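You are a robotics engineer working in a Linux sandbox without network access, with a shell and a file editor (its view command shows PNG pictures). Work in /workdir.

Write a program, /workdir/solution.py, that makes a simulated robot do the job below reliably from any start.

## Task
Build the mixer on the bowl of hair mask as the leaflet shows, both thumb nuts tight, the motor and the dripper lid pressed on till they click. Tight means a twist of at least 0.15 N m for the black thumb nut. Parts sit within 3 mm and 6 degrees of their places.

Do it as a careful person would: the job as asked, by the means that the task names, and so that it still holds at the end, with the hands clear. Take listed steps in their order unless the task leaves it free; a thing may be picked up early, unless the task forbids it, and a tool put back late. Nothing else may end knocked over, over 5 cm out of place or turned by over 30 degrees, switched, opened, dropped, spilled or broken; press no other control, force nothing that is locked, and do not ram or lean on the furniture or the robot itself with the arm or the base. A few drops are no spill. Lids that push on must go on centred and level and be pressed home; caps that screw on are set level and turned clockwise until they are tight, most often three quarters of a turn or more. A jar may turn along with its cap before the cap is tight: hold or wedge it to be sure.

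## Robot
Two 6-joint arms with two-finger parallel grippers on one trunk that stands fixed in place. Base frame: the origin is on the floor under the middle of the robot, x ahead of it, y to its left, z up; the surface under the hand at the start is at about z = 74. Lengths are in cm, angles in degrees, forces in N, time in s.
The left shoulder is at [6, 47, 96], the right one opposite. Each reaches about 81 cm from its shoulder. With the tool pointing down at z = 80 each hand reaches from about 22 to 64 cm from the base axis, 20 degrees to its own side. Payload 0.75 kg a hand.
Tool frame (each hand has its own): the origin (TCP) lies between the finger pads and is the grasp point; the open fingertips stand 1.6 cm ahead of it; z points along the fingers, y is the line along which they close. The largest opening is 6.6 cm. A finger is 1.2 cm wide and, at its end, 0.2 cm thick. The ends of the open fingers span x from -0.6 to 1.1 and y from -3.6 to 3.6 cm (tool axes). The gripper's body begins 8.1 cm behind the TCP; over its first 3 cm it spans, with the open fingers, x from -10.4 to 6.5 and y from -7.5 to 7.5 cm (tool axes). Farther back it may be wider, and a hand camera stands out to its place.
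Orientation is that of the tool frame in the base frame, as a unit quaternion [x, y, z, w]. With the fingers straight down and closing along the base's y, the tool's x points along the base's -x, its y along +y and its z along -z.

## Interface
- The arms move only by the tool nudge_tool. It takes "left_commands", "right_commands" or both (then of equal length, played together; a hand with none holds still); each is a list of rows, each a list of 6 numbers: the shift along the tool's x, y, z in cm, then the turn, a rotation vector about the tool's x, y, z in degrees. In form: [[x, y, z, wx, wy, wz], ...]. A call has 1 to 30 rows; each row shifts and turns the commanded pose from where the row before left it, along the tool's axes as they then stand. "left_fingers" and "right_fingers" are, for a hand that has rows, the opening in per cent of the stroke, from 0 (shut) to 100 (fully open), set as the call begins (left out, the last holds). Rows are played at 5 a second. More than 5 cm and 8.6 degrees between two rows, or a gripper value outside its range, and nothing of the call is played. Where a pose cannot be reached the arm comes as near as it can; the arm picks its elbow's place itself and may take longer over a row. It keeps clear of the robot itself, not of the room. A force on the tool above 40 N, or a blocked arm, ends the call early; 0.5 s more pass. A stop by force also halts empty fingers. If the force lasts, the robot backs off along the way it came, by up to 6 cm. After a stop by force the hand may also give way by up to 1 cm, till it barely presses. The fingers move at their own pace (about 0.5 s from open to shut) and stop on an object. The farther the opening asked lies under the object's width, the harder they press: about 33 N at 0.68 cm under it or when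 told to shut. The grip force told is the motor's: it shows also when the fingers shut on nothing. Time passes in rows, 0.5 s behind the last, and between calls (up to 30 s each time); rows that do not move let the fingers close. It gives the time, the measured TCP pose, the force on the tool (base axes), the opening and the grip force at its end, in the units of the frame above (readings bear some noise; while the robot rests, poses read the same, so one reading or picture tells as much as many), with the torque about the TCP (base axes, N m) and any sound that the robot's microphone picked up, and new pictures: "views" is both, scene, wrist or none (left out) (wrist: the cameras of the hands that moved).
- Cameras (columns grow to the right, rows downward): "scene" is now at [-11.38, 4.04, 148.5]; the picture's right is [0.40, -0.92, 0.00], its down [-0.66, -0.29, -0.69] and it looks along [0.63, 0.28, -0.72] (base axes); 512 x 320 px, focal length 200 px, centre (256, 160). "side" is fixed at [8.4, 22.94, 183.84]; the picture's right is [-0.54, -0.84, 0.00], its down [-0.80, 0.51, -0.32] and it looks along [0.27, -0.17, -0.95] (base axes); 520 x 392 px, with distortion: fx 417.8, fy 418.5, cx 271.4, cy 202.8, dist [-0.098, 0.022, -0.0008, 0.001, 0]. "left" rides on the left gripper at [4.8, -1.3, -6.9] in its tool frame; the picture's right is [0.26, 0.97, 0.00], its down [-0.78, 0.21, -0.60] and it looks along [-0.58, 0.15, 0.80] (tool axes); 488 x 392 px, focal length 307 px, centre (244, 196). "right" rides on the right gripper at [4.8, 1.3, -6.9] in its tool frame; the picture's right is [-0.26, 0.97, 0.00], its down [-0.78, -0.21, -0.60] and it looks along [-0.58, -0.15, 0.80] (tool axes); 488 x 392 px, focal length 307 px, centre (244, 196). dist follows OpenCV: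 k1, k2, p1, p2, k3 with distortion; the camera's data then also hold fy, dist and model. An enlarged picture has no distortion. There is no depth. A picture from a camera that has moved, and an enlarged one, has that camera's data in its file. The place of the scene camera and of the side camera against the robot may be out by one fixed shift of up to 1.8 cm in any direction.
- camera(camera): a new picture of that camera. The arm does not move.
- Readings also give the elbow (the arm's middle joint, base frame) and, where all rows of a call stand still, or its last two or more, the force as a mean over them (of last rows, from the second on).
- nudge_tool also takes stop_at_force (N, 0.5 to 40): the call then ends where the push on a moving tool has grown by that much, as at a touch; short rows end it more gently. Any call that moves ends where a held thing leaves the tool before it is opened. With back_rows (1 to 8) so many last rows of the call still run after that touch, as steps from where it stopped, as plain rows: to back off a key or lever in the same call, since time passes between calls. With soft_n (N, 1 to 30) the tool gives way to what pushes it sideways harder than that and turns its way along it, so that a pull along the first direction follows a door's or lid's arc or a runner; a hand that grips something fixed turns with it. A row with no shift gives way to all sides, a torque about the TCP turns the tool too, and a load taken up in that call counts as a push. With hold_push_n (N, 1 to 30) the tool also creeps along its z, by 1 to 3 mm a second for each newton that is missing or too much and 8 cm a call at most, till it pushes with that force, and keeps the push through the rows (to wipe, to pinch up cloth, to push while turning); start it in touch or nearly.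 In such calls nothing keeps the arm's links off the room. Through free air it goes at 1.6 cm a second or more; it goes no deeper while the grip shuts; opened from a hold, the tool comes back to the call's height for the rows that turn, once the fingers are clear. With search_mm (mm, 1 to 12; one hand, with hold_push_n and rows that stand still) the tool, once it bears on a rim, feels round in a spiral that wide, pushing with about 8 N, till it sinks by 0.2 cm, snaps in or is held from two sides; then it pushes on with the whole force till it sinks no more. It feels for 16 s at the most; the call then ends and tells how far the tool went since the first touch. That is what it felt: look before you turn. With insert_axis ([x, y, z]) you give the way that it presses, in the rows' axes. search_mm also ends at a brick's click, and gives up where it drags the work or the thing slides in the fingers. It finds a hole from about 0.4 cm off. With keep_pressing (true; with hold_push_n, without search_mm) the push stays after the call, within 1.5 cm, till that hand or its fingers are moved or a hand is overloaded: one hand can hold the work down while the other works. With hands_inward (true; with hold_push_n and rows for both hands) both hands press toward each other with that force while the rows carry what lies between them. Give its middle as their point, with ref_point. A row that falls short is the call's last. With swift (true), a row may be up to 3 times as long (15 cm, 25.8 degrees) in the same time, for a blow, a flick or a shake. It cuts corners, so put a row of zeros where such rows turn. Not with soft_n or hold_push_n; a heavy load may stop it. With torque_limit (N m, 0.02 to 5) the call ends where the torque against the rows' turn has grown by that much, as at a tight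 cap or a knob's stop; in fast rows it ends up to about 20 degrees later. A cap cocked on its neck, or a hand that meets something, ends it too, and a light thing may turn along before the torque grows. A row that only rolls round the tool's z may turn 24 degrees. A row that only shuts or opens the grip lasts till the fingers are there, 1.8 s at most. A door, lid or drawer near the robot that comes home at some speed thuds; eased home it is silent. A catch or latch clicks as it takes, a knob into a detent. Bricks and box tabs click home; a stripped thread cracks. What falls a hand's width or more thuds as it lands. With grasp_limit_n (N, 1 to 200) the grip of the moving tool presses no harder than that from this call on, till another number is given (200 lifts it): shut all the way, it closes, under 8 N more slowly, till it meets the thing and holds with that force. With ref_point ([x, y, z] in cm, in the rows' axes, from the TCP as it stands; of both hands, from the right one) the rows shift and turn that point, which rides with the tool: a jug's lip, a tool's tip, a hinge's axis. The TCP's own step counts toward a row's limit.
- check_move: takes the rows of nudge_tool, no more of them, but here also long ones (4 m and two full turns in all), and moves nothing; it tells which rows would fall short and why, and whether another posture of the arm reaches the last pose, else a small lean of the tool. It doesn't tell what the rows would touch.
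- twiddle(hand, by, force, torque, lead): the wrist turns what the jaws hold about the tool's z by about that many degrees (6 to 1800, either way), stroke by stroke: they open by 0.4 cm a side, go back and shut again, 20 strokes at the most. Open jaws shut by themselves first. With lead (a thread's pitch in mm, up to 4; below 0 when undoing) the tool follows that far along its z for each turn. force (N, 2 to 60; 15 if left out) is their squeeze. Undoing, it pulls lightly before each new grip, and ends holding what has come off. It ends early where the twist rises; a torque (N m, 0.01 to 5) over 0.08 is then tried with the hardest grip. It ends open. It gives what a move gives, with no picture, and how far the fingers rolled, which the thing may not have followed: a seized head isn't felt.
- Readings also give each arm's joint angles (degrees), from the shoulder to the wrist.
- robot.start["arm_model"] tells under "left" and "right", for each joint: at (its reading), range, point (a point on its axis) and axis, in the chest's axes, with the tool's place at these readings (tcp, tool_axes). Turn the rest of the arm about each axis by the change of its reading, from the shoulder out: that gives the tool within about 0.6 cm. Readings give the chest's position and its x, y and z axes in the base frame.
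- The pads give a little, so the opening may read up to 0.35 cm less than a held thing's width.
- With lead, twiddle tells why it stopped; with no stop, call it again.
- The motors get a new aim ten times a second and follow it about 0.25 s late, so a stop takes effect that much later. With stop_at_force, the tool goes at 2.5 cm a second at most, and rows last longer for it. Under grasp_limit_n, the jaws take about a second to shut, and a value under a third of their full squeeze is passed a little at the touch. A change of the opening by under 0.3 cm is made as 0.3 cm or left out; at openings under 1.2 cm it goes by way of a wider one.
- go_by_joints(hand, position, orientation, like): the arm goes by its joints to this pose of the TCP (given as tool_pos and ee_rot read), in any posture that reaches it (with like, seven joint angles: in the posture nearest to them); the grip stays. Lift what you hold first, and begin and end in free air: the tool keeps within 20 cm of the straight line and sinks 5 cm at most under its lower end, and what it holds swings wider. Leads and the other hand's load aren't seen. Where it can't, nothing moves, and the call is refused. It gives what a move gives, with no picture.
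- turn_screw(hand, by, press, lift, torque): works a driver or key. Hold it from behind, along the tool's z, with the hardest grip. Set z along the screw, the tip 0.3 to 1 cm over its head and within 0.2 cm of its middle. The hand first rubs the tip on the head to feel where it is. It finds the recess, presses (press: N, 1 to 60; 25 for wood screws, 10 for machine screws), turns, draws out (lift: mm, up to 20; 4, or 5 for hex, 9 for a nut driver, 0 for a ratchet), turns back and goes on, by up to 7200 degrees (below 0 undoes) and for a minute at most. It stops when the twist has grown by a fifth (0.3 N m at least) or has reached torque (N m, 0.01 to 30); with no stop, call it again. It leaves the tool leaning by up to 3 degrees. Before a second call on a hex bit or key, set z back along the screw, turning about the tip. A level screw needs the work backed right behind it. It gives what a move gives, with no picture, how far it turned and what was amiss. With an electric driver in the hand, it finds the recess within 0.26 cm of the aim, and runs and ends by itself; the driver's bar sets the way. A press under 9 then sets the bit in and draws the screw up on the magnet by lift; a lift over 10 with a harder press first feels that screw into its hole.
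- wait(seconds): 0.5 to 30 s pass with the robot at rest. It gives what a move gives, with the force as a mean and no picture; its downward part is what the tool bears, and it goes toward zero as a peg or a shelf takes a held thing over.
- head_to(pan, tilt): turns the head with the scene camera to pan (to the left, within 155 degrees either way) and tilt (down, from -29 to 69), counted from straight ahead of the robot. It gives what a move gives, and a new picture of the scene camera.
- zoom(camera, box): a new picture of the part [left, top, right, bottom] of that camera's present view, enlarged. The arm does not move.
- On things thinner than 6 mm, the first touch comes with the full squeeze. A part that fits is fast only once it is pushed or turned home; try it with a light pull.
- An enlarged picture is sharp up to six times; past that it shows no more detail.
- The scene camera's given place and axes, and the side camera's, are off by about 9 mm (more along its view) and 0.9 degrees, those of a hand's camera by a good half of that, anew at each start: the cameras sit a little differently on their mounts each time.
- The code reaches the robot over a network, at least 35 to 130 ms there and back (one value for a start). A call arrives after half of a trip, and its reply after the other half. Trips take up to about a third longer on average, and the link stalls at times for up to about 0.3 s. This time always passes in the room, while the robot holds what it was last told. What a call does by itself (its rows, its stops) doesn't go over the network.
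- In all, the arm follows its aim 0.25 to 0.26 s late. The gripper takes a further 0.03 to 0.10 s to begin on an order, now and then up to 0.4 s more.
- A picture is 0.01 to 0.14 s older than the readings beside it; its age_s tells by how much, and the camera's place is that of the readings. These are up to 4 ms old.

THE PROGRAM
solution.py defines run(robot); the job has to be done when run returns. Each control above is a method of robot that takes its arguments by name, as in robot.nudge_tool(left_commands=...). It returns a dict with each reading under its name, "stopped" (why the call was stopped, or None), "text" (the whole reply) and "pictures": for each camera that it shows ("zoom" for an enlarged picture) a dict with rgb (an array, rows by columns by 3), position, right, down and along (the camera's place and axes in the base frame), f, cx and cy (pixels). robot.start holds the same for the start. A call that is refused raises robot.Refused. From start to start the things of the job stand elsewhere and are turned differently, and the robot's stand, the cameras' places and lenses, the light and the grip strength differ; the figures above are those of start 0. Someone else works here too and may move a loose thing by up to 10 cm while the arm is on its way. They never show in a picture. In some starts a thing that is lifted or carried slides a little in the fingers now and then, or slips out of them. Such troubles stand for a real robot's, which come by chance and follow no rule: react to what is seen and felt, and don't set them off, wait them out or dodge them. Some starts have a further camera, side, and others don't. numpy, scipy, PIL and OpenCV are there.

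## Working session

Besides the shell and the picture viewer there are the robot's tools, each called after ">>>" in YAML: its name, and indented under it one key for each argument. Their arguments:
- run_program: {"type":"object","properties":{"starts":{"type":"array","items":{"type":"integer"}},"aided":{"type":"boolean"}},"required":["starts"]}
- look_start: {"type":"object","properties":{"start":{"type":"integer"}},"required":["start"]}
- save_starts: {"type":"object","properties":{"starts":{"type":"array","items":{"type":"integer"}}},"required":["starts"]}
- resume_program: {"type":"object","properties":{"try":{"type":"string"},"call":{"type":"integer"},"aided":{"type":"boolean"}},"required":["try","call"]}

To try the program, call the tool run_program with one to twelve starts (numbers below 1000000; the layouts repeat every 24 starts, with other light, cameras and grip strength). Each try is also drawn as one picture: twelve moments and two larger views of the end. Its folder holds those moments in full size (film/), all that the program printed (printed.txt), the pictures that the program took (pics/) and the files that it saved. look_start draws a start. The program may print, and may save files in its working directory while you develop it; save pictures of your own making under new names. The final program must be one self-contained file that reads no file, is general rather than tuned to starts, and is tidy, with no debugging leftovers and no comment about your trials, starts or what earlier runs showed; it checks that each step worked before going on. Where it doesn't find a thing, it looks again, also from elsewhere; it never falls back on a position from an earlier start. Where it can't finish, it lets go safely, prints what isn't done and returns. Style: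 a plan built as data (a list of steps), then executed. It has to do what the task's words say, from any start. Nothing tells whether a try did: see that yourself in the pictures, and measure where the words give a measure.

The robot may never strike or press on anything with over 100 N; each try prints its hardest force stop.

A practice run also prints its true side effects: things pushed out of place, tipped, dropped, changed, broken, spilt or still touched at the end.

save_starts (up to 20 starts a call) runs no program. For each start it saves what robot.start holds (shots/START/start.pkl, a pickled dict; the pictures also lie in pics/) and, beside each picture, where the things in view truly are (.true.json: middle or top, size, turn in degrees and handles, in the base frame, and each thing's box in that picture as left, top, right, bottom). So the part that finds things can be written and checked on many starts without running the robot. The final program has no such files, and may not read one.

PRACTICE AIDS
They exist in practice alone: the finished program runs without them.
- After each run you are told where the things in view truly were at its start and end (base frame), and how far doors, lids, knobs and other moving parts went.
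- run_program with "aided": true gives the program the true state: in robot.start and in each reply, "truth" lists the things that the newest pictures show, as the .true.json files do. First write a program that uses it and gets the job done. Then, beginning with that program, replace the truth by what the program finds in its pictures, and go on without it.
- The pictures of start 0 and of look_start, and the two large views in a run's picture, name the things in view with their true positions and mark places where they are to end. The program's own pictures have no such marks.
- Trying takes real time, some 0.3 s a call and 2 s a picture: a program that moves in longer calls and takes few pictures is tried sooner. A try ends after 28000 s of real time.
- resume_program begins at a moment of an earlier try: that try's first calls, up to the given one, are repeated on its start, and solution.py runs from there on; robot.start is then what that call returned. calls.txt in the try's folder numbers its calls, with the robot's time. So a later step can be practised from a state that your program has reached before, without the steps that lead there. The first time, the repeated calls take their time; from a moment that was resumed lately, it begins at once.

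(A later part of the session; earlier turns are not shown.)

```bash
cd /workdir; cat src/j_hands.py; cat src/e_belief.py
```

```text
# ---------------------------------------------------------------- taking, passing and setting down

MEETING_POINTS = ((32, -6, 102), (36, -12, 100), (28, 0, 106), (36, -4, 110))


def unspun(thing, like):
    """The thing's frame, turned about its own axis to lie like another frame, unless its turn matters."""
    return thing.frame if thing.kind.keyed else thing.frame @ turn(2, yaw_of(inverse(thing.frame) @ like))


def stand_off(kind, hold):
    """How far back from a hold the fingertips are just clear of the part."""
    points = carry(hold, skin_of(kind))
    return TIP + 0.6 - points[(np.abs(points - PAD)[:, :2] < (1.2, STROKE / 2)).all(1), 2].min(initial=TIP)


def close_on(arm, thing, width):
    arm.fingers(0)
    if not width - 0.55 < arm.gap < width + 0.12:
        withdraw(arm, opening(width))
        thing.loosen(0.5, 8)
        raise Mishap(f"the fingers did not get the {thing.kind.name}")
    take_on(arm, thing, width)


def take_on(arm, thing, width, centred=True):
    """Notes that a thing rides with the hand from now on. The pads centre a round stretch."""
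    local = inverse(arm.frame) @ thing.frame
    handle = carry(local, (*thing.kind.handle, 0))
    between = handle + local[:3, 2] * ((PAD - handle) @ local[:3, 2])
    thing.attach(arm, shift(0, -between[1] * centred) @ local, np.zeros((6, 6)))
    arm.load, arm.width = thing, width
    thing.stir(0.12, 3.0)


def check_load(bench, arm):
    """Makes sure that the hand still has its part, and finds how it lies there."""
    thing = arm.load
    if arm.shut_on_nothing:
        let_go(arm, STROKE)
        raise Lost(thing)
    if not any(bench.look(arm, part) for part in [thing, *bench.kin(thing)]):
        raise Mishap(f"the {thing.kind.name} can't be made out in the hand")


def let_go(arm, gap=None, parent=None):
    """Opens the fingers; the thing stays where it is."""
    thing, frame = arm.load, arm.load.frame
    arm.fingers(opening(arm.width) if gap is None else gap)
    arm.load = None
    thing.attach(parent, frame if parent is None else inverse(parent.frame) @ frame, doubt(0.15, 3.0))


def reach_for(bench, arm, thing, hold, width):
    """Brings the open fingers round a thing."""
    planned = thing.frame

    def goal(back=0.0):
        return unspun(thing, planned) @ inverse(hold) @ shift(z=-back)

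    clear = stand_off(thing.kind, hold)
    deep = clear > BACK and np.isfinite(strain(arm.solve(goal(clear + 0.5))))
    bench.park(arm.mate)
    bench.travel(arm, arm.solve(goal(clear + 0.5 if deep else BACK)), opening(width))
    if not bench.look(arm, thing):
        raise Lost(thing)
    postures = arm.solve(np.array([goal(1.8), goal()]))
    moved = length(difference(thing.frame, planned, thing.kind.shape.centre)[:3])
    if moved > 1.5 or np.isinf(strain(postures)).any() or bench.clearance(arm, postures, without=[thing]).min() < 0:
        raise Mishap(f"the {thing.kind.name} lies otherwise than it seemed")
    if deep:
        arm.settle(goal(clear), within=0.12)
    arm.glide(goal(1.8))
    arm.settle(goal(1.5), within=0.08)
    arm.glide(goal(), 0.3, free=False)


def withdraw(arm, gap):
    arm.fingers(gap)
    arm.glide(arm.frame @ shift(z=-BACK), 0.4, free=False)


def pick(bench, arm, thing, hold, width, lift):
    thing.failed_grips.append(thing.frame @ inverse(hold))
    reach_for(bench, arm, thing, hold, width)
    close_on(arm, thing, width)
    thing.failed_grips.pop()
    arm.glide(shift(z=lift) @ arm.frame, 0.4, free=False)
    check_load(bench, arm)


def stage(bench, arm, frame):
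    """Sets the held part down."""
    thing = arm.load
    bench.park(arm.mate)
    bench.travel(arm, arm.solve(shift(z=LIFT) @ frame @ inverse(thing.local)))
    check_load(bench, arm)
    tool = frame @ inverse(thing.local)
    arm.settle(shift(z=0.7) @ tool, within=0.1)
    arm.glide(shift(z=-0.15) @ tool, 0.2, free=False)
    let_go(arm)
    thing.attach(None, frame, doubt((0.3, 0.3, 0.05), (1.0, 1.0, 5.0)))
    arm.glide(arm.frame @ shift(z=-BACK), free=False)


def put_down(bench, arm):
    """Lays a part on a free place, if possible in a way in which it rests, and takes it as missing."""
    thing, kind = arm.load, arm.load.kind
    bench.look(arm, thing)
    rests = np.concatenate([frames[::1 + len(frames) // 12] for frames in resting_frames(kind)[not kind.stands:]])
    rests = rests[:, None] @ SPINS[:1 if kind.keyed else None]
    bottom = min(carry(frame, shape.hull)[:, 2].min() for shape, frame in (thing.body, arm.body))
    hanging = SPINS[:, None] @ shift(*-thing.centre[:2], 0.4 - bottom) @ thing.frame
    frames = np.concatenate([rests.reshape(-1, 1, 4, 4), hanging])
    extra = np.r_[np.degrees(np.arccos(np.clip(rests[..., 2, 2], -1, 1))).ravel() / 60, np.full(len(hanging), 20)]
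    radius = 0.7 * kind.shape.radius
    spots = free_spots(bench, thing, Kind("room", Shape(rod((0, 0, 0), UP, radius, None))), 6)
    holds, widths = thing.local @ inverse(frames), np.full(len(frames), arm.width)
    costs = [reach_costs(bench, arm, thing, holds, widths, spot, LIFT)[:, 0] + extra + rank / 2
             for rank, spot in enumerate(spots)]
    if not spots or np.isinf(np.min(costs)):
        raise Mishap(f"there is no place to lay the {kind.name} down")
    spot, way = cheapest(costs)
    tool = spots[spot] @ frames[way, 0] @ inverse(thing.local)
    bench.park(arm.mate)
    bench.travel(arm, arm.solve(shift(z=LIFT) @ tool))
    planned = carry(tool @ thing.local, kind.shape.hull)[:, 2].min()
    bench.look(arm, thing)
    arm.glide(shift(z=max(planned - carry(tool @ thing.local, kind.shape.hull)[:, 2].min(), 0)) @ tool, 0.2, free=False)
    let_go(arm)
    thing.missing = True
    arm.glide(arm.frame @ shift(z=-BACK), free=False)


def lift_nearer(bench, thing, arm, hold, width):
    """Takes a part with a rough grip, and lays it on a free place. An upturned cover is kept for the other hand."""
    thing.failed_grips.append(thing.frame @ inverse(hold))
    reach_for(bench, arm, thing, hold, width)
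    arm.fingers(0)
    if arm.shut_on_nothing:
        withdraw(arm, opening(width))
        thing.missing = True
    else:
        take_on(arm, thing, width, False)
        thing.stir(0.3, 8.0)
        arm.glide(shift(z=LIFT) @ arm.frame, 0.4, free=False)
        if thing.kind is COVER and tilt_of(thing.frame) > 90:
            check_load(bench, arm)
            return
        put_down(bench, arm)
    search(bench, thing)


def meeting(bench, giver, options):
    """Postures in which the two hands can meet, for the first of the taker's holds that allows it."""
    taker, thing = giver.mate, giver.load
    turns = np.array([turn(2, heading) @ turn(1, 180 - tilt) @ turn(2, roll) for tilt in (15, 40, 65, 90, 115)
                      for heading in giver.mirror * np.arange(30, 151, 30) for roll in range(0, 360, 30)])
    tools = np.concatenate([shift(*(point - carry(frame @ thing.local, thing.kind.shape.centre))) @ frame[None]
                            for point in MEETING_POINTS for frame in turns])
    for hold, width in options:
        others, far = tools @ thing.local @ inverse(hold), max(stand_off(thing.kind, hold) + 1.5, 5)
        mine = giver.solve(np.array([tools, tools @ shift(z=-5)]))
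        theirs = taker.solve(np.array([others, others @ shift(z=-far)]))
        facing = np.maximum(0.5 - taker.mirror * others[:, 1, 2], 0) + np.maximum(0.5 - giver.mirror * tools[:, 1, 2], 0)
        cost = strain(mine).max(0) + strain(theirs).max(0) + 3 * facing
        cost += (np.abs(mine[0] - mine[1]).max(1) / 25) ** 2 + (np.abs(theirs[0] - theirs[1]).max(1) / (5 * far)) ** 2
        for k in np.argsort(cost)[:30]:
            balls = np.vstack(spread_balls(np.array([tools[k], others[k] @ shift(z=-far)]), hand_balls(STROKE)))
            if cost[k] < 4 and room_for(balls, bench.bodies(), 3.0) > 2.5:
                return mine[0, k], hold, width, far
    raise Mishap(f"the hands find no way to pass the {thing.kind.name}")


def hand_over(bench, giver, options):
    taker, thing = giver.mate, giver.load
    joints, hold, width, far = meeting(bench, giver, options)
    bench.travel(giver, joints)
    planned = thing.frame

    def goal(back=0.0):
        return unspun(thing, planned) @ inverse(hold) @ shift(z=-back)

    bench.travel(taker, taker.solve(goal(far)), width + AJAR)
    check_load(bench, giver)
    for back, within in ((max(stand_off(thing.kind, hold), 2.5), 0.1), (1.2, 0.06)):
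        bench.measure(taker.camera, bench.snap(taker, [thing]), thing)
        taker.glide(goal(back))
        taker.settle(goal(back), within=within)
    taker.glide(goal(), 0.3, free=False)
    close_on(taker, thing, width)
    giver.load = None
    giver.fingers(giver.width + AJAR)
    giver.glide(giver.frame @ shift(z=-5), 0.3, free=False)
    check_load(bench, taker)
    bench.park(giver)


# ---------------------------------------------------------------- what is known, and how well


def doubt(position, angle, axes=np.eye(3)):
    """Covariance of a frame that is good to so many cm and degrees along the given axes."""
    both = np.kron(np.eye(2), axes)
    return both @ np.diag(np.r_[np.broadcast_to(position, 3), np.broadcast_to(angle, 3)] ** 2.0) @ both.T


class Belief:
    """One Kalman filter over the arms' errors, the cameras' mounts and the places of all things."""

    SIZE = 6 * (len(STOCK) + 7)

    def __init__(self):
        self.nodes, self.cov = [], np.zeros((self.SIZE, self.SIZE))

    def enrol(self, node):
        self.nodes.append(node)
        return slice(6 * len(self.nodes) - 6, 6 * len(self.nodes))

    def reset(self, node, spread):
        self.cov[node.slot] = self.cov[:, node.slot] = 0
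        self.cov[node.slot, node.slot] = spread

    def state(self):
        return self.cov.copy(), [dict(vars(node)) for node in self.nodes]

    def go_back(self, state):
        """Returns to a state. The robot must have rested since."""
        self.cov = state[0]
        for node, figures in zip(self.nodes, state[1]):
            vars(node).update(figures)

    @contextmanager
    def trial(self):
        """Whatever is taken in within this block is forgotten afterwards."""
        before = self.state()
        yield
        self.go_back(before)

    def absorb(self, slopes, before, step, after):
        """Takes in that slopes @ state, known to within before, turned out to be step to within after."""
        gain = self.cov @ slopes.T @ np.linalg.inv(before)
        for node, change in zip(self.nodes, (gain @ step).reshape(-1, 6)):
            node.correct(change)
        self.cov -= gain @ (before - after) @ gain.T
        self.cov = (self.cov + self.cov.T) / 2


class Node:
    """An uncertain frame that rides on its parent, or stands in the room."""

    def __init__(self, belief, parent, local, spread):
        self.belief, self.slot = belief, belief.enrol(self)
        self.attach(parent, local, spread)

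    def attach(self, parent, local, spread):
        self.parent, self.local = parent, local
        self.belief.reset(self, spread)

    @property
    def frame(self):
        return self.local if self.parent is None else self.parent.frame @ self.local

    def loosen(self, position, angle):
        """Allows for an unseen movement; the figures are along the room's axes."""
        self.belief.cov[self.slot, self.slot] += doubt(position, angle, self.frame[:3, :3].T)

    def correct(self, change):
        self.local = self.local @ make_frame(rotation_of(change[3:]), change[:3])

    def own_motion(self, pivot):
        frame = self.frame
        axes = frame[:3, :3]
        return np.block([[axes, np.radians(cross(axes.T, pivot - frame[:3, 3])).T], [np.zeros((3, 3)), axes]])

    def motion(self, pivot):
        """How the body point at pivot shifts and turns with each figure of the belief."""
        slopes = np.zeros((6, Belief.SIZE)) if self.parent is None else self.parent.motion(pivot)
        slopes[:, self.slot] = self.own_motion(pivot)
        return slopes


class Thing(Node):
    """A part, a board or the leaflet. While it is missing, it stays an obstacle where it was last seen."""

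    def __init__(self, belief, kind):
        super().__init__(belief, None, shift(), doubt(1.0, 1.0))
        self.kind, self.missing, self.false_places, self.leads, self.failed_grips = kind, True, [], [], []
        self.seat, self.clicked, self.tries = None, False, 0

    def put(self, frame, camera, position, angle):
        """Sets it where a camera saw it on a known level, so that it shares that camera's error."""
        self.attach(None, frame, np.zeros((6, 6)))
        ray, slopes, cov = self.centre - camera.frame[:3, 3], camera.motion(self.centre), self.belief.cov
        slopes[:3] -= np.outer(ray / ray[2], slopes[2])
        slopes[3:5] = 0
        slopes = np.linalg.solve(self.own_motion(self.centre), slopes)
        shared = slopes @ cov
        cov[self.slot], cov[:, self.slot], cov[self.slot, self.slot] = shared, shared.T, shared @ slopes.T
        self.loosen(position, angle)
        self.missing = False

    def stir(self, position, angle):
        """Allows for the ways in which it may have moved: between the pads, or along with its carrier.

        Parts that are small or have a twin tell too little to show that the whole mixer has moved far."""
        if isinstance(self.parent, Arm):
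            back = inverse(self.local)
            lever = np.block([[np.eye(3), np.radians(cross(np.eye(3), -carry(back, PAD))).T], [np.zeros((3, 3)), np.eye(3)]])
            spread = doubt(position * np.array([1, 0.4, 1]), angle * np.array([0.6, 1, 0.6]), back[:3, :3])
            self.belief.cov[self.slot, self.slot] += lever @ spread @ lever.T
        elif self.parent is None:
            self.loosen(position * np.array([1, 1, 0.15]), angle * np.array([0.05, 0.05, 1]))
        else:
            play = 1.0 if self.kind is LID else 0.3
            lean = 0.6 * angle if self.kind is DRIPPER and angle > 4 else 0.1 * min(angle, 4.0)
            self.loosen(min(position, 0.3) * np.array([play, play, 0.2]), (lean, lean, 0.5 * min(angle, 4.0)))
            if STOCK.count(self.kind) > 1 or self.kind is DRIPPER:
                position, angle = min(position, 0.3), min(angle, 4.0)
            self.parent.stir(*(position, angle) if self.parent.parent or position > 0.5 else (0.1 * position, 0.03 * angle))

    @property
    def out_of_pads(self):
        """Whether it counts as held, though the fingers would not touch it."""
        if not isinstance(self.parent, Arm):
            return False
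        pads = PAD + np.outer((0.5, -0.5), (0, self.parent.gap, 0))
        return self.kind.shape.distance(carry(inverse(self.local), pads)).max() > 0.9

    @property
    def root(self):
        return self.parent.root if isinstance(self.parent, Thing) else self

    @property
    def body(self):
        return self.kind.shape, self.frame

    @property
    def screen(self):
        """The body as it hides others; a board must not hide the foot of what stands on it."""
        return self.kind.shape, shift(z=-0.6 * (self.kind in BOARDS)) @ self.frame

    @property
    def centre(self):
        return carry(self.frame, self.kind.shape.centre)

    @property
    def bottom(self):
        return self.kind.shape.bottom(self.frame)

    @property
    def foot(self):
        """The point under its middle on the level that bears it."""
        return np.r_[self.centre[:2], self.bottom if self.bottom > ALOFT else BOARD_Z]
```

```bash
cd /workdir; cat src/h_table.py; cat harness.py
```

```text
# ---------------------------------------------------------------- the bench: what stands where, and looking at it

PICTURE = np.array([488.0, 392.0])
WRIST_FOCUS = 306.6
PARKED = {"left": (-20, -15, 100, 0, 85), "right": (-5, -15, 100, 0, 85)}
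SAFE_Z = 87.0   # above all loose parts, wherever they may have got to
STIRS = ((0.05, 1.0), (0.3, 4.0), (1.0, 12.0), (2.2, 28.0))
TABLE = (Shape(box((20, 130), (-120, 130), (60, TABLE_Z))), shift())


class Bench:
    def __init__(self, robot):
        self.robot, self.belief = robot, Belief()
        self.left, self.right = self.arms = [Arm(robot, self.belief, side) for side in ("left", "right")]
        self.left.mate, self.right.mate = self.right, self.left
        picture = robot.head_to(pan=12, tilt=50)["pictures"]["scene"]
        self.head = Node(self.belief, None, camera_frame(picture), doubt((1.3, 1.3, 1.5), 0.9))
        self.things = [Thing(self.belief, kind) for kind in STOCK]
        self.boards, self.bowl = self.all(*BOARDS), self.all(BOWL)[0]
        self.fitted, self.done, self.clutter, self.dragged = {"bowl": self.bowl}, set(), [], False

    def all(self, *kinds):
        return [thing for thing in self.things if thing.kind in kinds]

    def bodies(self, *without):
        """Everything that a hand must keep clear of, but for what the hands carry."""
        return [t.body for t in self.things if t not in without and t.root.parent not in self.arms] + [TABLE] + self.clutter

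    def kin(self, thing):
        return [t for t in self.things if t is not thing and t.root is thing.root]

    def screens(self, thing):
        return [arm.body for arm in self.arms] + [t.screen for t in self.things if t is not thing and not t.missing]

    def over_board(self, points):
        """How far within a board's edge each point lies; negative beside the boards."""
        inside = [PLANK.hull.max(0)[:2] - np.abs(carry(inverse(board.frame), points)[:, :2]) for board in self.boards]
        return np.max(np.min(inside, -1), 0)

    # looking

    def overview(self):
        """One large picture of the bench, pieced together from enlarged ones of the scene camera."""
        wide = View(self.robot.camera(camera="scene")["pictures"]["scene"], self.head.frame)
        self.clutter = clutter_in(wide)
        corners = np.clip(wide.project(list(product((23, 78), (-44, 74), (TABLE_Z, 84)))), 0, wide.size)
        tile = np.array([16, 10]) * round(wide.f / 36)
        counts = np.minimum(np.ceil(np.ptp(corners, axis=0) / tile).astype(int), wide.size // tile)
        first = np.clip((corners.min(0) + corners.max(0) - counts * tile) / 2, 0, wide.size - counts * tile).astype(int)

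        def enlarged(corner):
            picture = self.robot.zoom(camera="scene", box=np.r_[corner, corner + tile].tolist())["pictures"]["zoom"]
            rgb, (x, y) = np.asarray(picture["rgb"]), corner
            wanted, given = (cv2.GaussianBlur(part.astype(np.float32) + 4, (0, 0), 5) for part in (
                wide.rgb[y:y + tile[1], x:x + tile[0]], cv2.resize(rgb, tile.tolist(), interpolation=cv2.INTER_AREA)))
            return dict(picture, rgb=np.clip(rgb * cv2.resize(wanted / given, rgb.shape[1::-1]), 0, 255).astype(np.uint8))

        tiles = [[enlarged(first + tile * (i, j)) for i in range(counts[0])] for j in range(counts[1])]
        return View(dict(tiles[0][0], rgb=np.vstack([np.hstack([t["rgb"] for t in row]) for row in tiles])), self.head.frame)

    def snap(self, arm, things=(), most=5.0):
        """A picture from the hand's camera, enlarged so far that the things still fit in."""
        middle, half = PICTURE / 2, PICTURE / 2
        if things:
            pixels = []
            for thing in things:
                local = carry(inverse(arm.camera.frame) @ thing.frame, thing.kind.shape.hull)
                most = min(most, max(thing.kind.finest * local[:, 2].mean() / WRIST_FOCUS, 1))
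                unsure = self.unsureness(arm.camera, thing, thing.centre)[1]
                margin = 6 + 2.5 * np.sqrt(np.trace(unsure[:3, :3]) / 2) * WRIST_FOCUS / max(local[:, 2].min(), 4)
                flat = local[:, :2] / np.maximum(local[:, 2:], 1) * WRIST_FOCUS + PICTURE / 2
                pixels += [flat.min(0) - margin, flat.max(0) + margin]
            low, high = np.clip([np.min(pixels, 0), np.max(pixels, 0)], 0, PICTURE)
            half = PICTURE / 2 * np.clip(((high - low) / PICTURE).max(), 1 / most, 1)
            middle = np.clip((low + high) / 2, half, PICTURE - half)
        picture = self.robot.zoom(camera=arm.side, box=np.r_[middle - half, middle + half].tolist())["pictures"]["zoom"]
        arm.note_picture(picture)
        return View(picture, arm.camera.frame)

    def unsureness(self, camera, node, pivot, across=np.inf):
        """How a node moves against a camera with the belief's figures, and the covariance of that.

        The fewer pixels the node spans, the less its size in the picture tells about its distance."""
        slopes = node.motion(pivot) - camera.motion(pivot)
        ray = pivot - camera.frame[:3, 3]
        jitter = doubt((0.015, 0.015, (0.004 + 1.2 / across) * length(ray)), 0.15, rotation_of(turn_between(UP, ray)))
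        return slopes, slopes @ self.belief.cov @ slopes.T + jitter

    def match(self, view, kind, frame, unsure):
        """The best fit of a part's edges within its uncertainty."""
        shape, firm = kind.shape, np.linalg.inv(unsure)
        axis, scale = frame[:3, 2], view.scale(carry(frame, shape.centre))
        sideways = np.sqrt(np.linalg.eigvalsh(view.frame[:3, :2].T @ unsure[:3, :3] @ view.frame[:3, :2])[-1])
        spin = np.sqrt(axis @ unsure[3:, 3:] @ axis)
        lean = np.sqrt(max(np.trace(unsure[3:, 3:]) - spin ** 2, 0) / 2)
        pace = min(kind.period / 3, 40 / shape.half[0]) if kind.period else 360
        count = int(min(2.5 * spin, kind.period / 2) / pace + 0.4)
        starts = [frame @ turn(2, k * pace) for k in range(-count, count + 1)]
        if lean > 8:
            leans = np.vstack([np.zeros((1, 2))] + [ring(15 * k, 6 * k) for k in range(1, int(lean / 7.5) + 1)])
            starts = [nudged(start, np.r_[0, 0, 0, frame[:3, :2] @ way], carry(frame, shape.centre))
                      for start in starts for way in leans]
        ray = carry(frame, shape.centre) - view.eye
        deep, swell = np.sqrt(unit(ray) @ unsure[:3, :3] @ unit(ray)), 6 * length(ray) / (shape.radius * scale)
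        count = int(min(2.5 * deep / swell, 3))
        starts = [shift(*unit(ray) * k * max(swell, 0.8 * deep)) @ start for start in starts for k in range(-count, count + 1)]
        if 2.5 * sideways * scale > 8 or len(starts) > 5:
            stride = 2 if sideways * scale < 30 else 4
            starts = [found for _, found in sorted((view.slide(shape, start, 3 * sideways * scale, stride) for start in starts),
                                                   key=lambda slid: -slid[0])[:3]] + [frame]
        warp = np.radians(min(lean, 6)) + 0.01 * np.sqrt(np.trace(unsure[:3, :3]))
        loose = scale * (min(sideways, 0.1) + warp * shape.radius)
        reaches = (20, 14, 8, 5, 3, 2) if loose > 10 else (12, 8, 4, 2) if loose > 4 else (7, 4, 2)
        fits = [fit_edges(view, shape, start, firm, reaches, frame) for start in starts]
        if loose > 4:
            fits.append(fit_edges(view, shape, frame, firm, (6, 4, 2)))
        expected = view.outline(shape, frame)[3].sum()
        for fit in fits:
            fit.score *= min(fit.seen / (0.7 * expected + 1), 1)
        away = [difference(fit.frame, frame, shape.centre) for fit in fits]
        return max(zip(fits, away), key=lambda pair: pair[0].score - 0.004 * pair[1] @ firm @ pair[1])[0]

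    def measure(self, camera, view, thing, least=0.33):
        """Finds a thing in a picture and takes that into the belief.

        Gives the score of the match, 0 if the thing isn't there, and None where too little of it can be seen."""
        shown, scale = self.shown(camera, view, thing), view.scale(thing.centre)
        slopes, unsure = self.unsureness(camera, thing, thing.centre, 2 * thing.kind.shape.radius * scale)
        enough = 12 + min(0.6 * scale * np.sqrt(np.trace(unsure[:3, :3])), 30)
        if thing.missing or shown < enough:
            return None
        fit = self.match(view, thing.kind, thing.frame, unsure)
        step = difference(fit.frame, thing.frame, thing.kind.shape.centre)
        surprise = step @ np.linalg.solve(unsure, step)
        if fit.score - 0.003 * max(surprise - 12, 0) < least or surprise > 60 or fit.seen < 0.9 * enough:
            return 0 if fit.seen > 60 else None
        self.belief.absorb(slopes, unsure, step, fit.spread)
        return fit.score - 0.002 * surprise

    def measure_fingers(self, arm, view):
        """The fingers in a picture tell how the camera sits on the hand."""
        shape, view.frame, view.screens = fingertips(round(arm.gap, 2)), arm.camera.frame, []
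        slopes, unsure = self.unsureness(arm.camera, arm, carry(arm.frame, shape.centre))
        fit = self.match(view, Kind("fingers", shape), arm.frame, unsure)
        if fit.score > 0.52:
            self.belief.absorb(slopes, unsure, difference(fit.frame, arm.frame, shape.centre), fit.spread)

    def shown(self, camera, view, thing):
        """How much of a thing's edges a picture should show."""
        view.frame, view.screens = camera.frame, self.screens(thing)
        return view.outline(*thing.body)[3].sum()

    def find(self, camera, view, *parts):
        """Measures a thing that may have moved, a little or else a good deal. The farther, the better it has to match.

        A part that rides on it may be named too, and is then judged along with it."""
        parts[-1].stir(*STIRS[0])
        outcomes, shown = [(0, self.belief.state())], {part: self.shown(camera, view, part) for part in parts}
        for level, stir in enumerate(STIRS):
            with self.belief.trial():
                if level:
                    parts[-1].stir(*stir)
                scores = [(self.measure(camera, view, part, 0.21 + 0.055 * level), shown[part] + 1)
                          for part in sorted(parts, key=shown.get, reverse=True)]
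                scores = np.array([pair for pair in scores if pair[0] is not None]).reshape(-1, 2)
                if not len(scores) and len(outcomes) == 1:
                    return None
                score = scores[:, 0] @ scores[:, 1] / max(scores[:, 1].sum(), 1) * (not parts[0].out_of_pads)
                if score:
                    outcomes.append((score - 0.055 * level, self.belief.state()))
            if score > 0.42:
                break
        score, state = max(outcomes, key=lambda outcome: outcome[0])
        self.belief.go_back(state)
        return score

    def look(self, arm, thing, kin=(), most=5.0):
        """Takes a picture of a thing and gives what find gives. Its kin are measured too, and may vouch for it."""
        view = self.snap(arm, [thing], most)
        cover = [other for other in kin if other.kind is COVER and other.parent is thing]   # it hides most of the lid
        found = self.find(arm.camera, view, thing, *cover)
        vouched = [self.measure(arm.camera, view, other) for other in kin if other not in cover]
        return found or (None if any(vouched) else found)

    # moving about

    def swept(self, arm, postures, gap):
        """For each posture, balls that fill the arm, its hand and its load."""
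        balls = hand_balls(round(max(arm.gap, gap or 0), 1))
        if arm.load:
            balls = np.vstack([balls, spread_balls(arm.load.local, filling_of(arm.load.kind))])
        return np.concatenate([spread_balls(arm.tool_at(postures), balls), arm.limb_balls(postures)], -2)

    def clearance(self, arm, postures, gap=None, limit=3.0, without=()):
        """For each posture, how far the arm, its hand and its load stay from everything."""
        balls = self.swept(arm, postures, gap)
        others = [arm.mate.body] + ([arm.mate.load.body] if arm.mate.load else [])
        limbs = arm.mate.limb_balls(arm.mate.joints)
        large = balls[..., balls.reshape(-1, balls.shape[-2], 4)[0, :, 3] > 2, None, :]
        apart = (np.linalg.norm(large[..., :3] - limbs[:, :3], axis=-1) - large[..., 3] - limbs[:, 3]).min((-1, -2))
        return np.minimum(room_for(balls, self.bodies(*without) + others, limit), apart)

    def route(self, arm, goal, gap=None):
        """Postures to pass on the way to a goal posture, and by how much that way falls short of a safe distance."""
        options = []
        for first, last in sorted(product((0, 6, 12, 20, 28), repeat=2), key=sum):
            corners = np.array([arm.joints, arm.raised(arm.joints, first), arm.raised(goal, last), goal])
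            if np.isfinite(strain(corners[1:3][[first > 0, last > 0]])).all():
                counts = [int(np.abs(b - a) @ (0.5, 0.5, 0.4, 0.15, 0.2, 0.08)) + 1 for a, b in zip(corners, corners[1:])]
                way = np.vstack([np.linspace(a, b, n, endpoint=False) for a, b, n in zip(corners, corners[1:], counts)] + [goal])
                room, tips = self.clearance(arm, way, gap), arm.tool_at(way)[:, :3, 3]
                ends = [room[k] + 0.25 * np.linalg.norm(tips - tips[k], axis=1) - 0.2 for k in (0, -1)]
                low = lowest(self.swept(arm, way, gap))
                floors = [low[k] + np.linalg.norm((tips - tips[k])[:, :2], axis=1) - 4 for k in (0, -1)]
                dip = min(0.1 * (np.minimum(np.minimum(*floors), SAFE_Z - 1) - low).max(), 0.5)
                options.append((max((np.minimum(np.minimum(*ends), 2.5) - room).max(), dip), corners[1:]))
                if options[-1][0] <= 0:
                    break
        short, corners = min(options, key=lambda option: option[0])
        return corners, short

    def travel(self, arm, goal, gap=None):
        """Takes the arm to a posture by a free way, slowly where that is narrow."""
        arm.anchor()
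        corners, short = self.route(arm, goal, gap)
        if short > 2.1:
            raise Mishap(f"no free way for the {arm.side} arm")
        arm.parent.loosen(0.35 * abs(overhang(goal) - overhang(arm.joints)), 0)
        if arm.follow(corners, 1.2 if short < 0.8 else 0.5, 2, gap=gap):
            raise Mishap(f"the {arm.side} arm was stopped on its way")

    def park(self, arm):
        goal = np.r_[PARKED[arm.side], np.clip(arm.joints[5], -90, 90)]
        if np.abs(arm.joints - goal)[:3].max() > 5:
            self.travel(arm, goal)

    def vantages(self, arm, point, distance, elevation=90):
        """Postures from which the hand's camera sees a point from about an elevation, the easiest first."""
        tools = np.array([turn(2, heading) @ turn(1, 180 + tilt) @ turn(2, roll - heading) for tilt in (0, 15, 30, 45, 60)
                          for heading in range(0, 360, 45 if tilt else 360) for roll in range(0, 360, 30)])
        sight = carry(arm.lens, distance * unit(np.array([0, -0.25, 1])))
        tools[:, :3, 3] = point - tools[:, :3, :3] @ sight
        back = unit((tools @ arm.lens)[:, :3, 3] - point)
        low = np.maximum(SAFE_Z - lowest(spread_balls(tools, hand_balls(STROKE))), 0)
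        tools[:, :3, 3] += back * (low / np.maximum(back[:, 2], 0.3))[:, None]
        postures = arm.solve(tools)
        cost = strain(postures) + low / 20 + np.abs(postures - arm.joints)[:, 3:].max(1) / 400
        cost += (360 / elevation * (np.sin(np.radians(elevation)) - back[:, 2])) ** 2 / 4
        order = np.argsort(cost)[:min(np.isfinite(cost).sum(), 120)]
        return postures[order][self.clearance(arm, postures[order], STROKE, 4.0) > 3.5]

    def tour(self, arm, point, distance, count, elevation=90):
        """Takes the hand's camera to see a point, each time from another side."""
        options = self.vantages(arm, point, distance, elevation)
        sights = unit((arm.tool_at(options) @ arm.lens)[:, :3, 3] - point)
        cost = np.linspace(0, 90 / elevation, len(options))
        for _ in range(min(count, len(options))):
            best = cost.argmin()
            self.travel(arm, options[best], STROKE)
            yield
            cost += 3 * np.maximum(1 - np.linalg.norm(sights - sights[best], axis=1) / 0.6, 0)
            cost += np.abs(options - options[best]).max(1) / 150

    def inspect(self, arm, thing, views=1, least=0.0):
        """Measures a thing and its kin from above, and from other sides if need be."""
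        seen = 0
        for _ in self.tour(arm, thing.centre, 15 + thing.kind.shape.radius, views + 2):
            seen += (self.look(arm, thing, self.kin(thing), 4.0 if seen else 2.0) or 0) > least
            if seen == views:
                break
        if not seen:
            raise Lost(thing)


"""Development wrappers: logging, overlays, checkpoints."""
import sys,os,time,pickle,io,json,glob
sys.path.insert(0,'/workdir')
import core
from core import *
np.set_printoptions(precision=2,suppress=True,linewidth=200)
KINDS={k.name:k for k in vars(core).values() if isinstance(k,Kind)}
TRUE={'mixer bowl':BOWL,'bowl lid':LID,'wire beater':BEATER,'grey bush':BUSH,'orange gear':ORANGE,'blue gear':BLUE,'gear cover':COVER,'black thumb nut':NUT,'cordless motor':MOTOR,'oil dripper':DRIPPER,'dripper lid':CAP,'red drip pin':PIN}
class S: n=0; robot=None; out=None; truth=[]; pic=0; save="runs" in os.getcwd(); t0=time.time()
def log(*a):
    if S.out is None: S.out=open('log.txt','w')
    print("%4d"%S.n,*a,file=S.out,flush=True)
S.seen={}
import traceback
core.print=lambda *a: (log('MISHAP',*a),print(*a),isinstance(sys.exc_info()[1],(ValueError,LookupError)) and (log(traceback.format_exc()),print(traceback.format_exc())))
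S.nuts=None
def watch(truth):
    lid=[t for t in truth if t['name']=='bowl lid']; nuts=[t for t in truth if t['name']=='black thumb nut' and 87.4<t['centre'][2]<87.75]
    if lid and nuts:
        now=[round(float(wrap(t['yaw']-lid[0]['yaw']))) for t in nuts]
        if S.nuts is None or len(now)!=len(S.nuts) or max(abs(wrap(a-b)) for a,b in zip(now,S.nuts))>1.5: log('    nuts on lid',now); S.nuts=now
    for t in truth:
        if t['name'] in ('cordless motor','mixer bowl','oil dripper','dripper lid','red drip pin','gear cover','bowl lid','blue gear'):
            o=S.seen.get(t['name'])
            if o is None or length(np.subtract(o['centre'],t['centre']))>0.25 or abs(wrap(o['yaw']-t['yaw']))>4:
                if o is not None and o['centre'][2]<79 and t['centre'][2]<79: log('  moved',t['name'],o['centre'],o['yaw'],'->',t['centre'],t['yaw'])
                S.seen[t['name']]=t
class Spy:
    def __init__(s,robot): s.r=robot; s.start=robot.start; s.Refused=robot.Refused; S.robot=s
    def __getattr__(s,name):
        def f(**k):
            S.n+=1
            try: r=getattr(s.r,name)(**k)
            except s.Refused as e: log('REFUSED',name,str(e)[:200]); raise
            if r.get('truth'): S.truth=r['truth']+(S.truth if k.get('camera')=='scene' and name=='zoom' else []); watch(r['truth'])
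            extra=[l for l in r['text'].split('\n') if l and not l.startswith(('left_','right_','left joints','right joints','time_s','chest','head pan','zoom','scene','picture','stops so far','taken'))]
            if r['stopped'] or (extra and name not in('zoom',)): log('   !',name,r['stopped'] or '',[e[:220] for e in extra if e!=r['stopped']])
            return r
        return f
def overlay(view,shape,frames,name):
    out=[view.outline(shape,T,500)[1] for T in frames]; px=np.vstack(out)
    if not len(px): return
    lo,hi=np.maximum(px.min(0)-25,0).astype(int),np.minimum(px.max(0)+25,view.size).astype(int)
    k=400/max(hi-lo); im=cv2.resize(view.rgb[lo[1]:hi[1],lo[0]:hi[0]],None,fx=k,fy=k,interpolation=cv2.INTER_CUBIC)
    im=(255*(im/255.)**0.75).astype(np.uint8)
    for P,c in zip(out,[(255,0,255),(0,255,255)]):
        for p in P[::1 if c[0] else 3]:
            x,y=(p-lo+0.5)*k-0.5; cv2.circle(im,(int(x*8),int(y*8)),7,c,-1,cv2.LINE_AA,3)
    os.makedirs('m',exist_ok=True); cv2.imwrite('m/%04d_%s.jpg'%(S.n,name.replace(' ','')),im[::-1,::-1,::-1])
def true_of(thing):
    c=[t for t in S.truth if TRUE.get(t['name']) is thing.kind]
    return min(c,key=lambda t:length(thing.centre-t['centre'])) if c else None
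def wrap_(owner,name,after=None,before=None):
    old=getattr(owner,name)
    def new(*a,**k):
        if before: before(*a,**k)
        r=old(*a,**k)
        if after: after(r,*a,**k)
        return r
    setattr(owner,name,new)
def on_match(fit,bench,view,kind,frame,unsure):
    d=difference(fit.frame,frame,kind.shape.centre)
    S.last='%s score %.2f seen %d step %s chi %.0f'%(kind.name,fit.score,fit.seen,d,d@np.linalg.solve(unsure,d))
    if kind.name=='fingers': log('  m',S.last)
    elif S.save: overlay(view,kind.shape,[fit.frame,frame],kind.name)
def on_measure(r,bench,camera,view,thing,*a):
    if r is None: return
    t=true_of(thing)
    log('  m' if r else '  m FAIL',getattr(camera.parent,'side','head')[0],S.last,*(['true',thing.centre-t['centre'],'tilt %.1f/%d'%(tilt_of(thing.frame),t['tilt'])] if t else []))
wrap_(Bench,'match',on_match); wrap_(Bench,'measure',on_measure)
wrap_(Bench,'route',lambda r,b,arm,goal,gap=None: log(' travel',arm.side,goal.round(),'short %.1f'%r[1]))
wrap_(Arm,'settle',lambda r,arm,goal,point=(0,0,0),*a,**k: log('  settle',difference(arm.frame,goal,point)))
wrap_(Arm,'fingers',lambda r,arm,gap,**k: log('  fingers',arm.side,gap,'->',arm.gap,arm.reply[arm.side+'_grip_force']))
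wrap_(core.Descent,'sink',lambda r,d,h: log('  sink to %.2f at %.2f'%(h,d.height),'aside',d.aside,'off',difference(d.arm.frame,d.tool(d.height),d.thing.local[:3,3]),'F',d.arm.reply[d.arm.side+'_force'],'gap',d.arm.gap))
def pitch(hold): return round(float(np.degrees(np.arctan2(-hold[0,2],-hold[2,2]))))
wrap_(core,'pick',before=lambda b,arm,thing,hold,width,lift: log('PICK',arm.side,thing.kind.name,'pitch',pitch(hold),'w',width,'at',thing.centre))
wrap_(core,'stage',before=lambda b,arm,frame: log('STAGE',arm.side,frame[:3,3]))
wrap_(core,'hand_over',before=lambda b,arm,o: log('PASS',arm.side,[pitch(h) for h,w in o]))
wrap_(core.Descent,'line_up',before=lambda d: log('FIT',d.arm.side,d.step.name,'pitch',pitch(d.arm.load.local)))
wrap_(core,'put_down',before=lambda b,arm: log('PUT DOWN',arm.side))
wrap_(core,'follow_bowl',lambda r,b,v: log('FOLLOW BOWL',r,b.bowl.centre,'%.0f'%yaw_of(b.bowl.frame)))
wrap_(core,'search',before=lambda b,t: log('SEARCH',t.kind.name))
wrap_(core,'check_seat',lambda r,b,arm,t,*a: log('SEAT',t.kind.name,np.array(seat_error(t,t.parent.frame@t.seat))))
def on_look_for(r,b,camera,things,found):
    for thing in things:
        t=true_of(thing); sc=np.array([s.score for s in found if s.kind is thing.kind][:3])
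        if thing.missing and len(things)>1 and camera is not b.head and not (sc>0.2).any(): continue
        log('  spot',thing.kind.name,*(['MISSING'] if thing.missing else [thing.centre,'tilt %d'%tilt_of(thing.frame)]+(['true',thing.centre-t['centre'],t['tilt']] if t else [])),sc)
wrap_(core,'look_for',on_look_for)
wrap_(core,'identify',lambda r,b,arm,t: log('IDENT',t.kind.name,t.centre,'tilt %d'%tilt_of(t.frame),*(['true',t.centre-true_of(t)['centre'],true_of(t)['tilt']] if true_of(t) else [])))
def yaws(): return [(t['name'],t['yaw']) for t in S.truth if t['name'] in('mixer bowl','bowl lid')]
wrap_(core,'lid_askew',lambda r,b,*a: log('ASKEW %.1f bowl %.1f lid %.1f'%(r,yaw_of(b.bowl.frame),yaw_of(b.fitted['lid'].frame)),yaws()))
wrap_(core,'hook_nearer',before=lambda b,t: log('HOOK',t.kind.name,t.centre))
wrap_(core,'slide_way',lambda r,*a: log('SLIDE',r[:3,3]))
wrap_(core,'fetch_nearer',before=lambda b,t: log('FETCH NEARER',t.kind.name))
wrap_(core,'seat_error',lambda r,t,seat: log('  nut off',np.array(r)) if t.kind is NUT and t.parent in t.belief.nodes[:6] and r[1]<1 else 0)
def hook(step):
    act=step.action
    def action(b,s):
        log('STEP',s.name); act(b,s); b.done.add(s.name); checkpoint(b,s.name)
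    step.action=action
for _s in PLAN: hook(_s)
def resume(robot,path,upto=None):
    robot=Spy(robot); b=restore('/workdir/runs/'+path+'.pkl'); log('undone',execute(b,PLAN[:upto])); return b
os.makedirs('m',exist_ok=True) if S.save else 0
class P(pickle.Pickler):
    def persistent_id(s,o):
        if isinstance(o,Kind): return o.name
        if isinstance(o,Spy): return 'robot'
class U(pickle.Unpickler):
    def persistent_load(s,i): return S.robot if i=='robot' else KINDS[i]
def checkpoint(bench,tag):
    os.makedirs('ck',exist_ok=True)
    for a in bench.arms: a.reply={k:v for k,v in a.reply.items() if k!='pictures'}
    with open('ck/%s.pkl'%tag,'wb') as f: P(f).dump((bench,S.n))
    log('CHECKPOINT',tag,'call',S.n,'real %.0f cpu %.0f'%(time.time()-S.t0,time.process_time()),'robot',bench.left.reply['time_s'])
def restore(path):
    bench,S.n=U(open(path,'rb')).load(); vars(bench).setdefault('dragged','nut' in path.split('/')[-1])
    for a in bench.arms: a.droop=a.droop*(int(path.split('runs/')[1][:3])>44)
    return bench
def true_things(start):
    T={}
    for f in glob.glob('/workdir/shots/%d/pics/*.true.json'%start):
        for t in json.load(open(f))['things']: T[(t['name'],tuple(t['centre']))]=t
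    return list(T.values())
def rejoin(b,run,n):
    S.n=n
    for a in b.arms: a.note(S.robot.start); a.aim=a.joints.copy(); a.adrift=True
def tr(*names): return [(t['name'][-5:],t['centre'],t['yaw'],t['tilt']) for t in S.truth if t['name'] in names and t['centre'][2]>78]
wrap_(Arm,'roll',lambda r,arm,d,*a,**k: log('  roll %.0f at %.0f T %.2f F %.0f'%(d,arm.rolled,arm.twist,arm.push),*tr('bowl lid','black thumb nut')) if d>0 else 0)
wrap_(Arm,'press',lambda r,arm,goal,way,force,*a,**k: log('  press',force,'F',arm.reply[arm.side+'_force'],'at',difference(arm.frame,goal)))
_t=core.tighten
def _tighten(arm):
    old=arm.play
    def play(*a,**k): r=old(*a,**k); log('   tighten at %.0f T %.2f F %.0f'%(arm.rolled,arm.twist,arm.push),*tr('bowl lid')); return r
    arm.play=play
    try: return _t(arm)
    finally: del arm.play
core.tighten=_tighten
def _nm(r,ways,arm):
    if r[0]!='fit' and abs(pitch(ways.thing.local))<ways.step.slant:
        sp=turn(2,np.arange(0,360,360 if ways.thing.kind.keyed else 5)); h=(ways.thing.local@sp)[None]
        j=arm.solve(ways.base.frame@ways.step.seats[0]@inverse(h[0])); k=strain(j).argmin()
        log('  NOFIT cost %.1f'%ways.seat_costs(arm,h,np.array([arm.width])).min(),'slant %.1f'%np.degrees(np.arccos(-h[0,0,2,2])),'q',j[k].round(),'strain %.1f'%strain(j[k]),h[0,0,:3,3])
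wrap_(Ways,'next_move',_nm)
wrap_(core,'put_away',before=lambda b,arm: log('PUT AWAY',arm.side))
```

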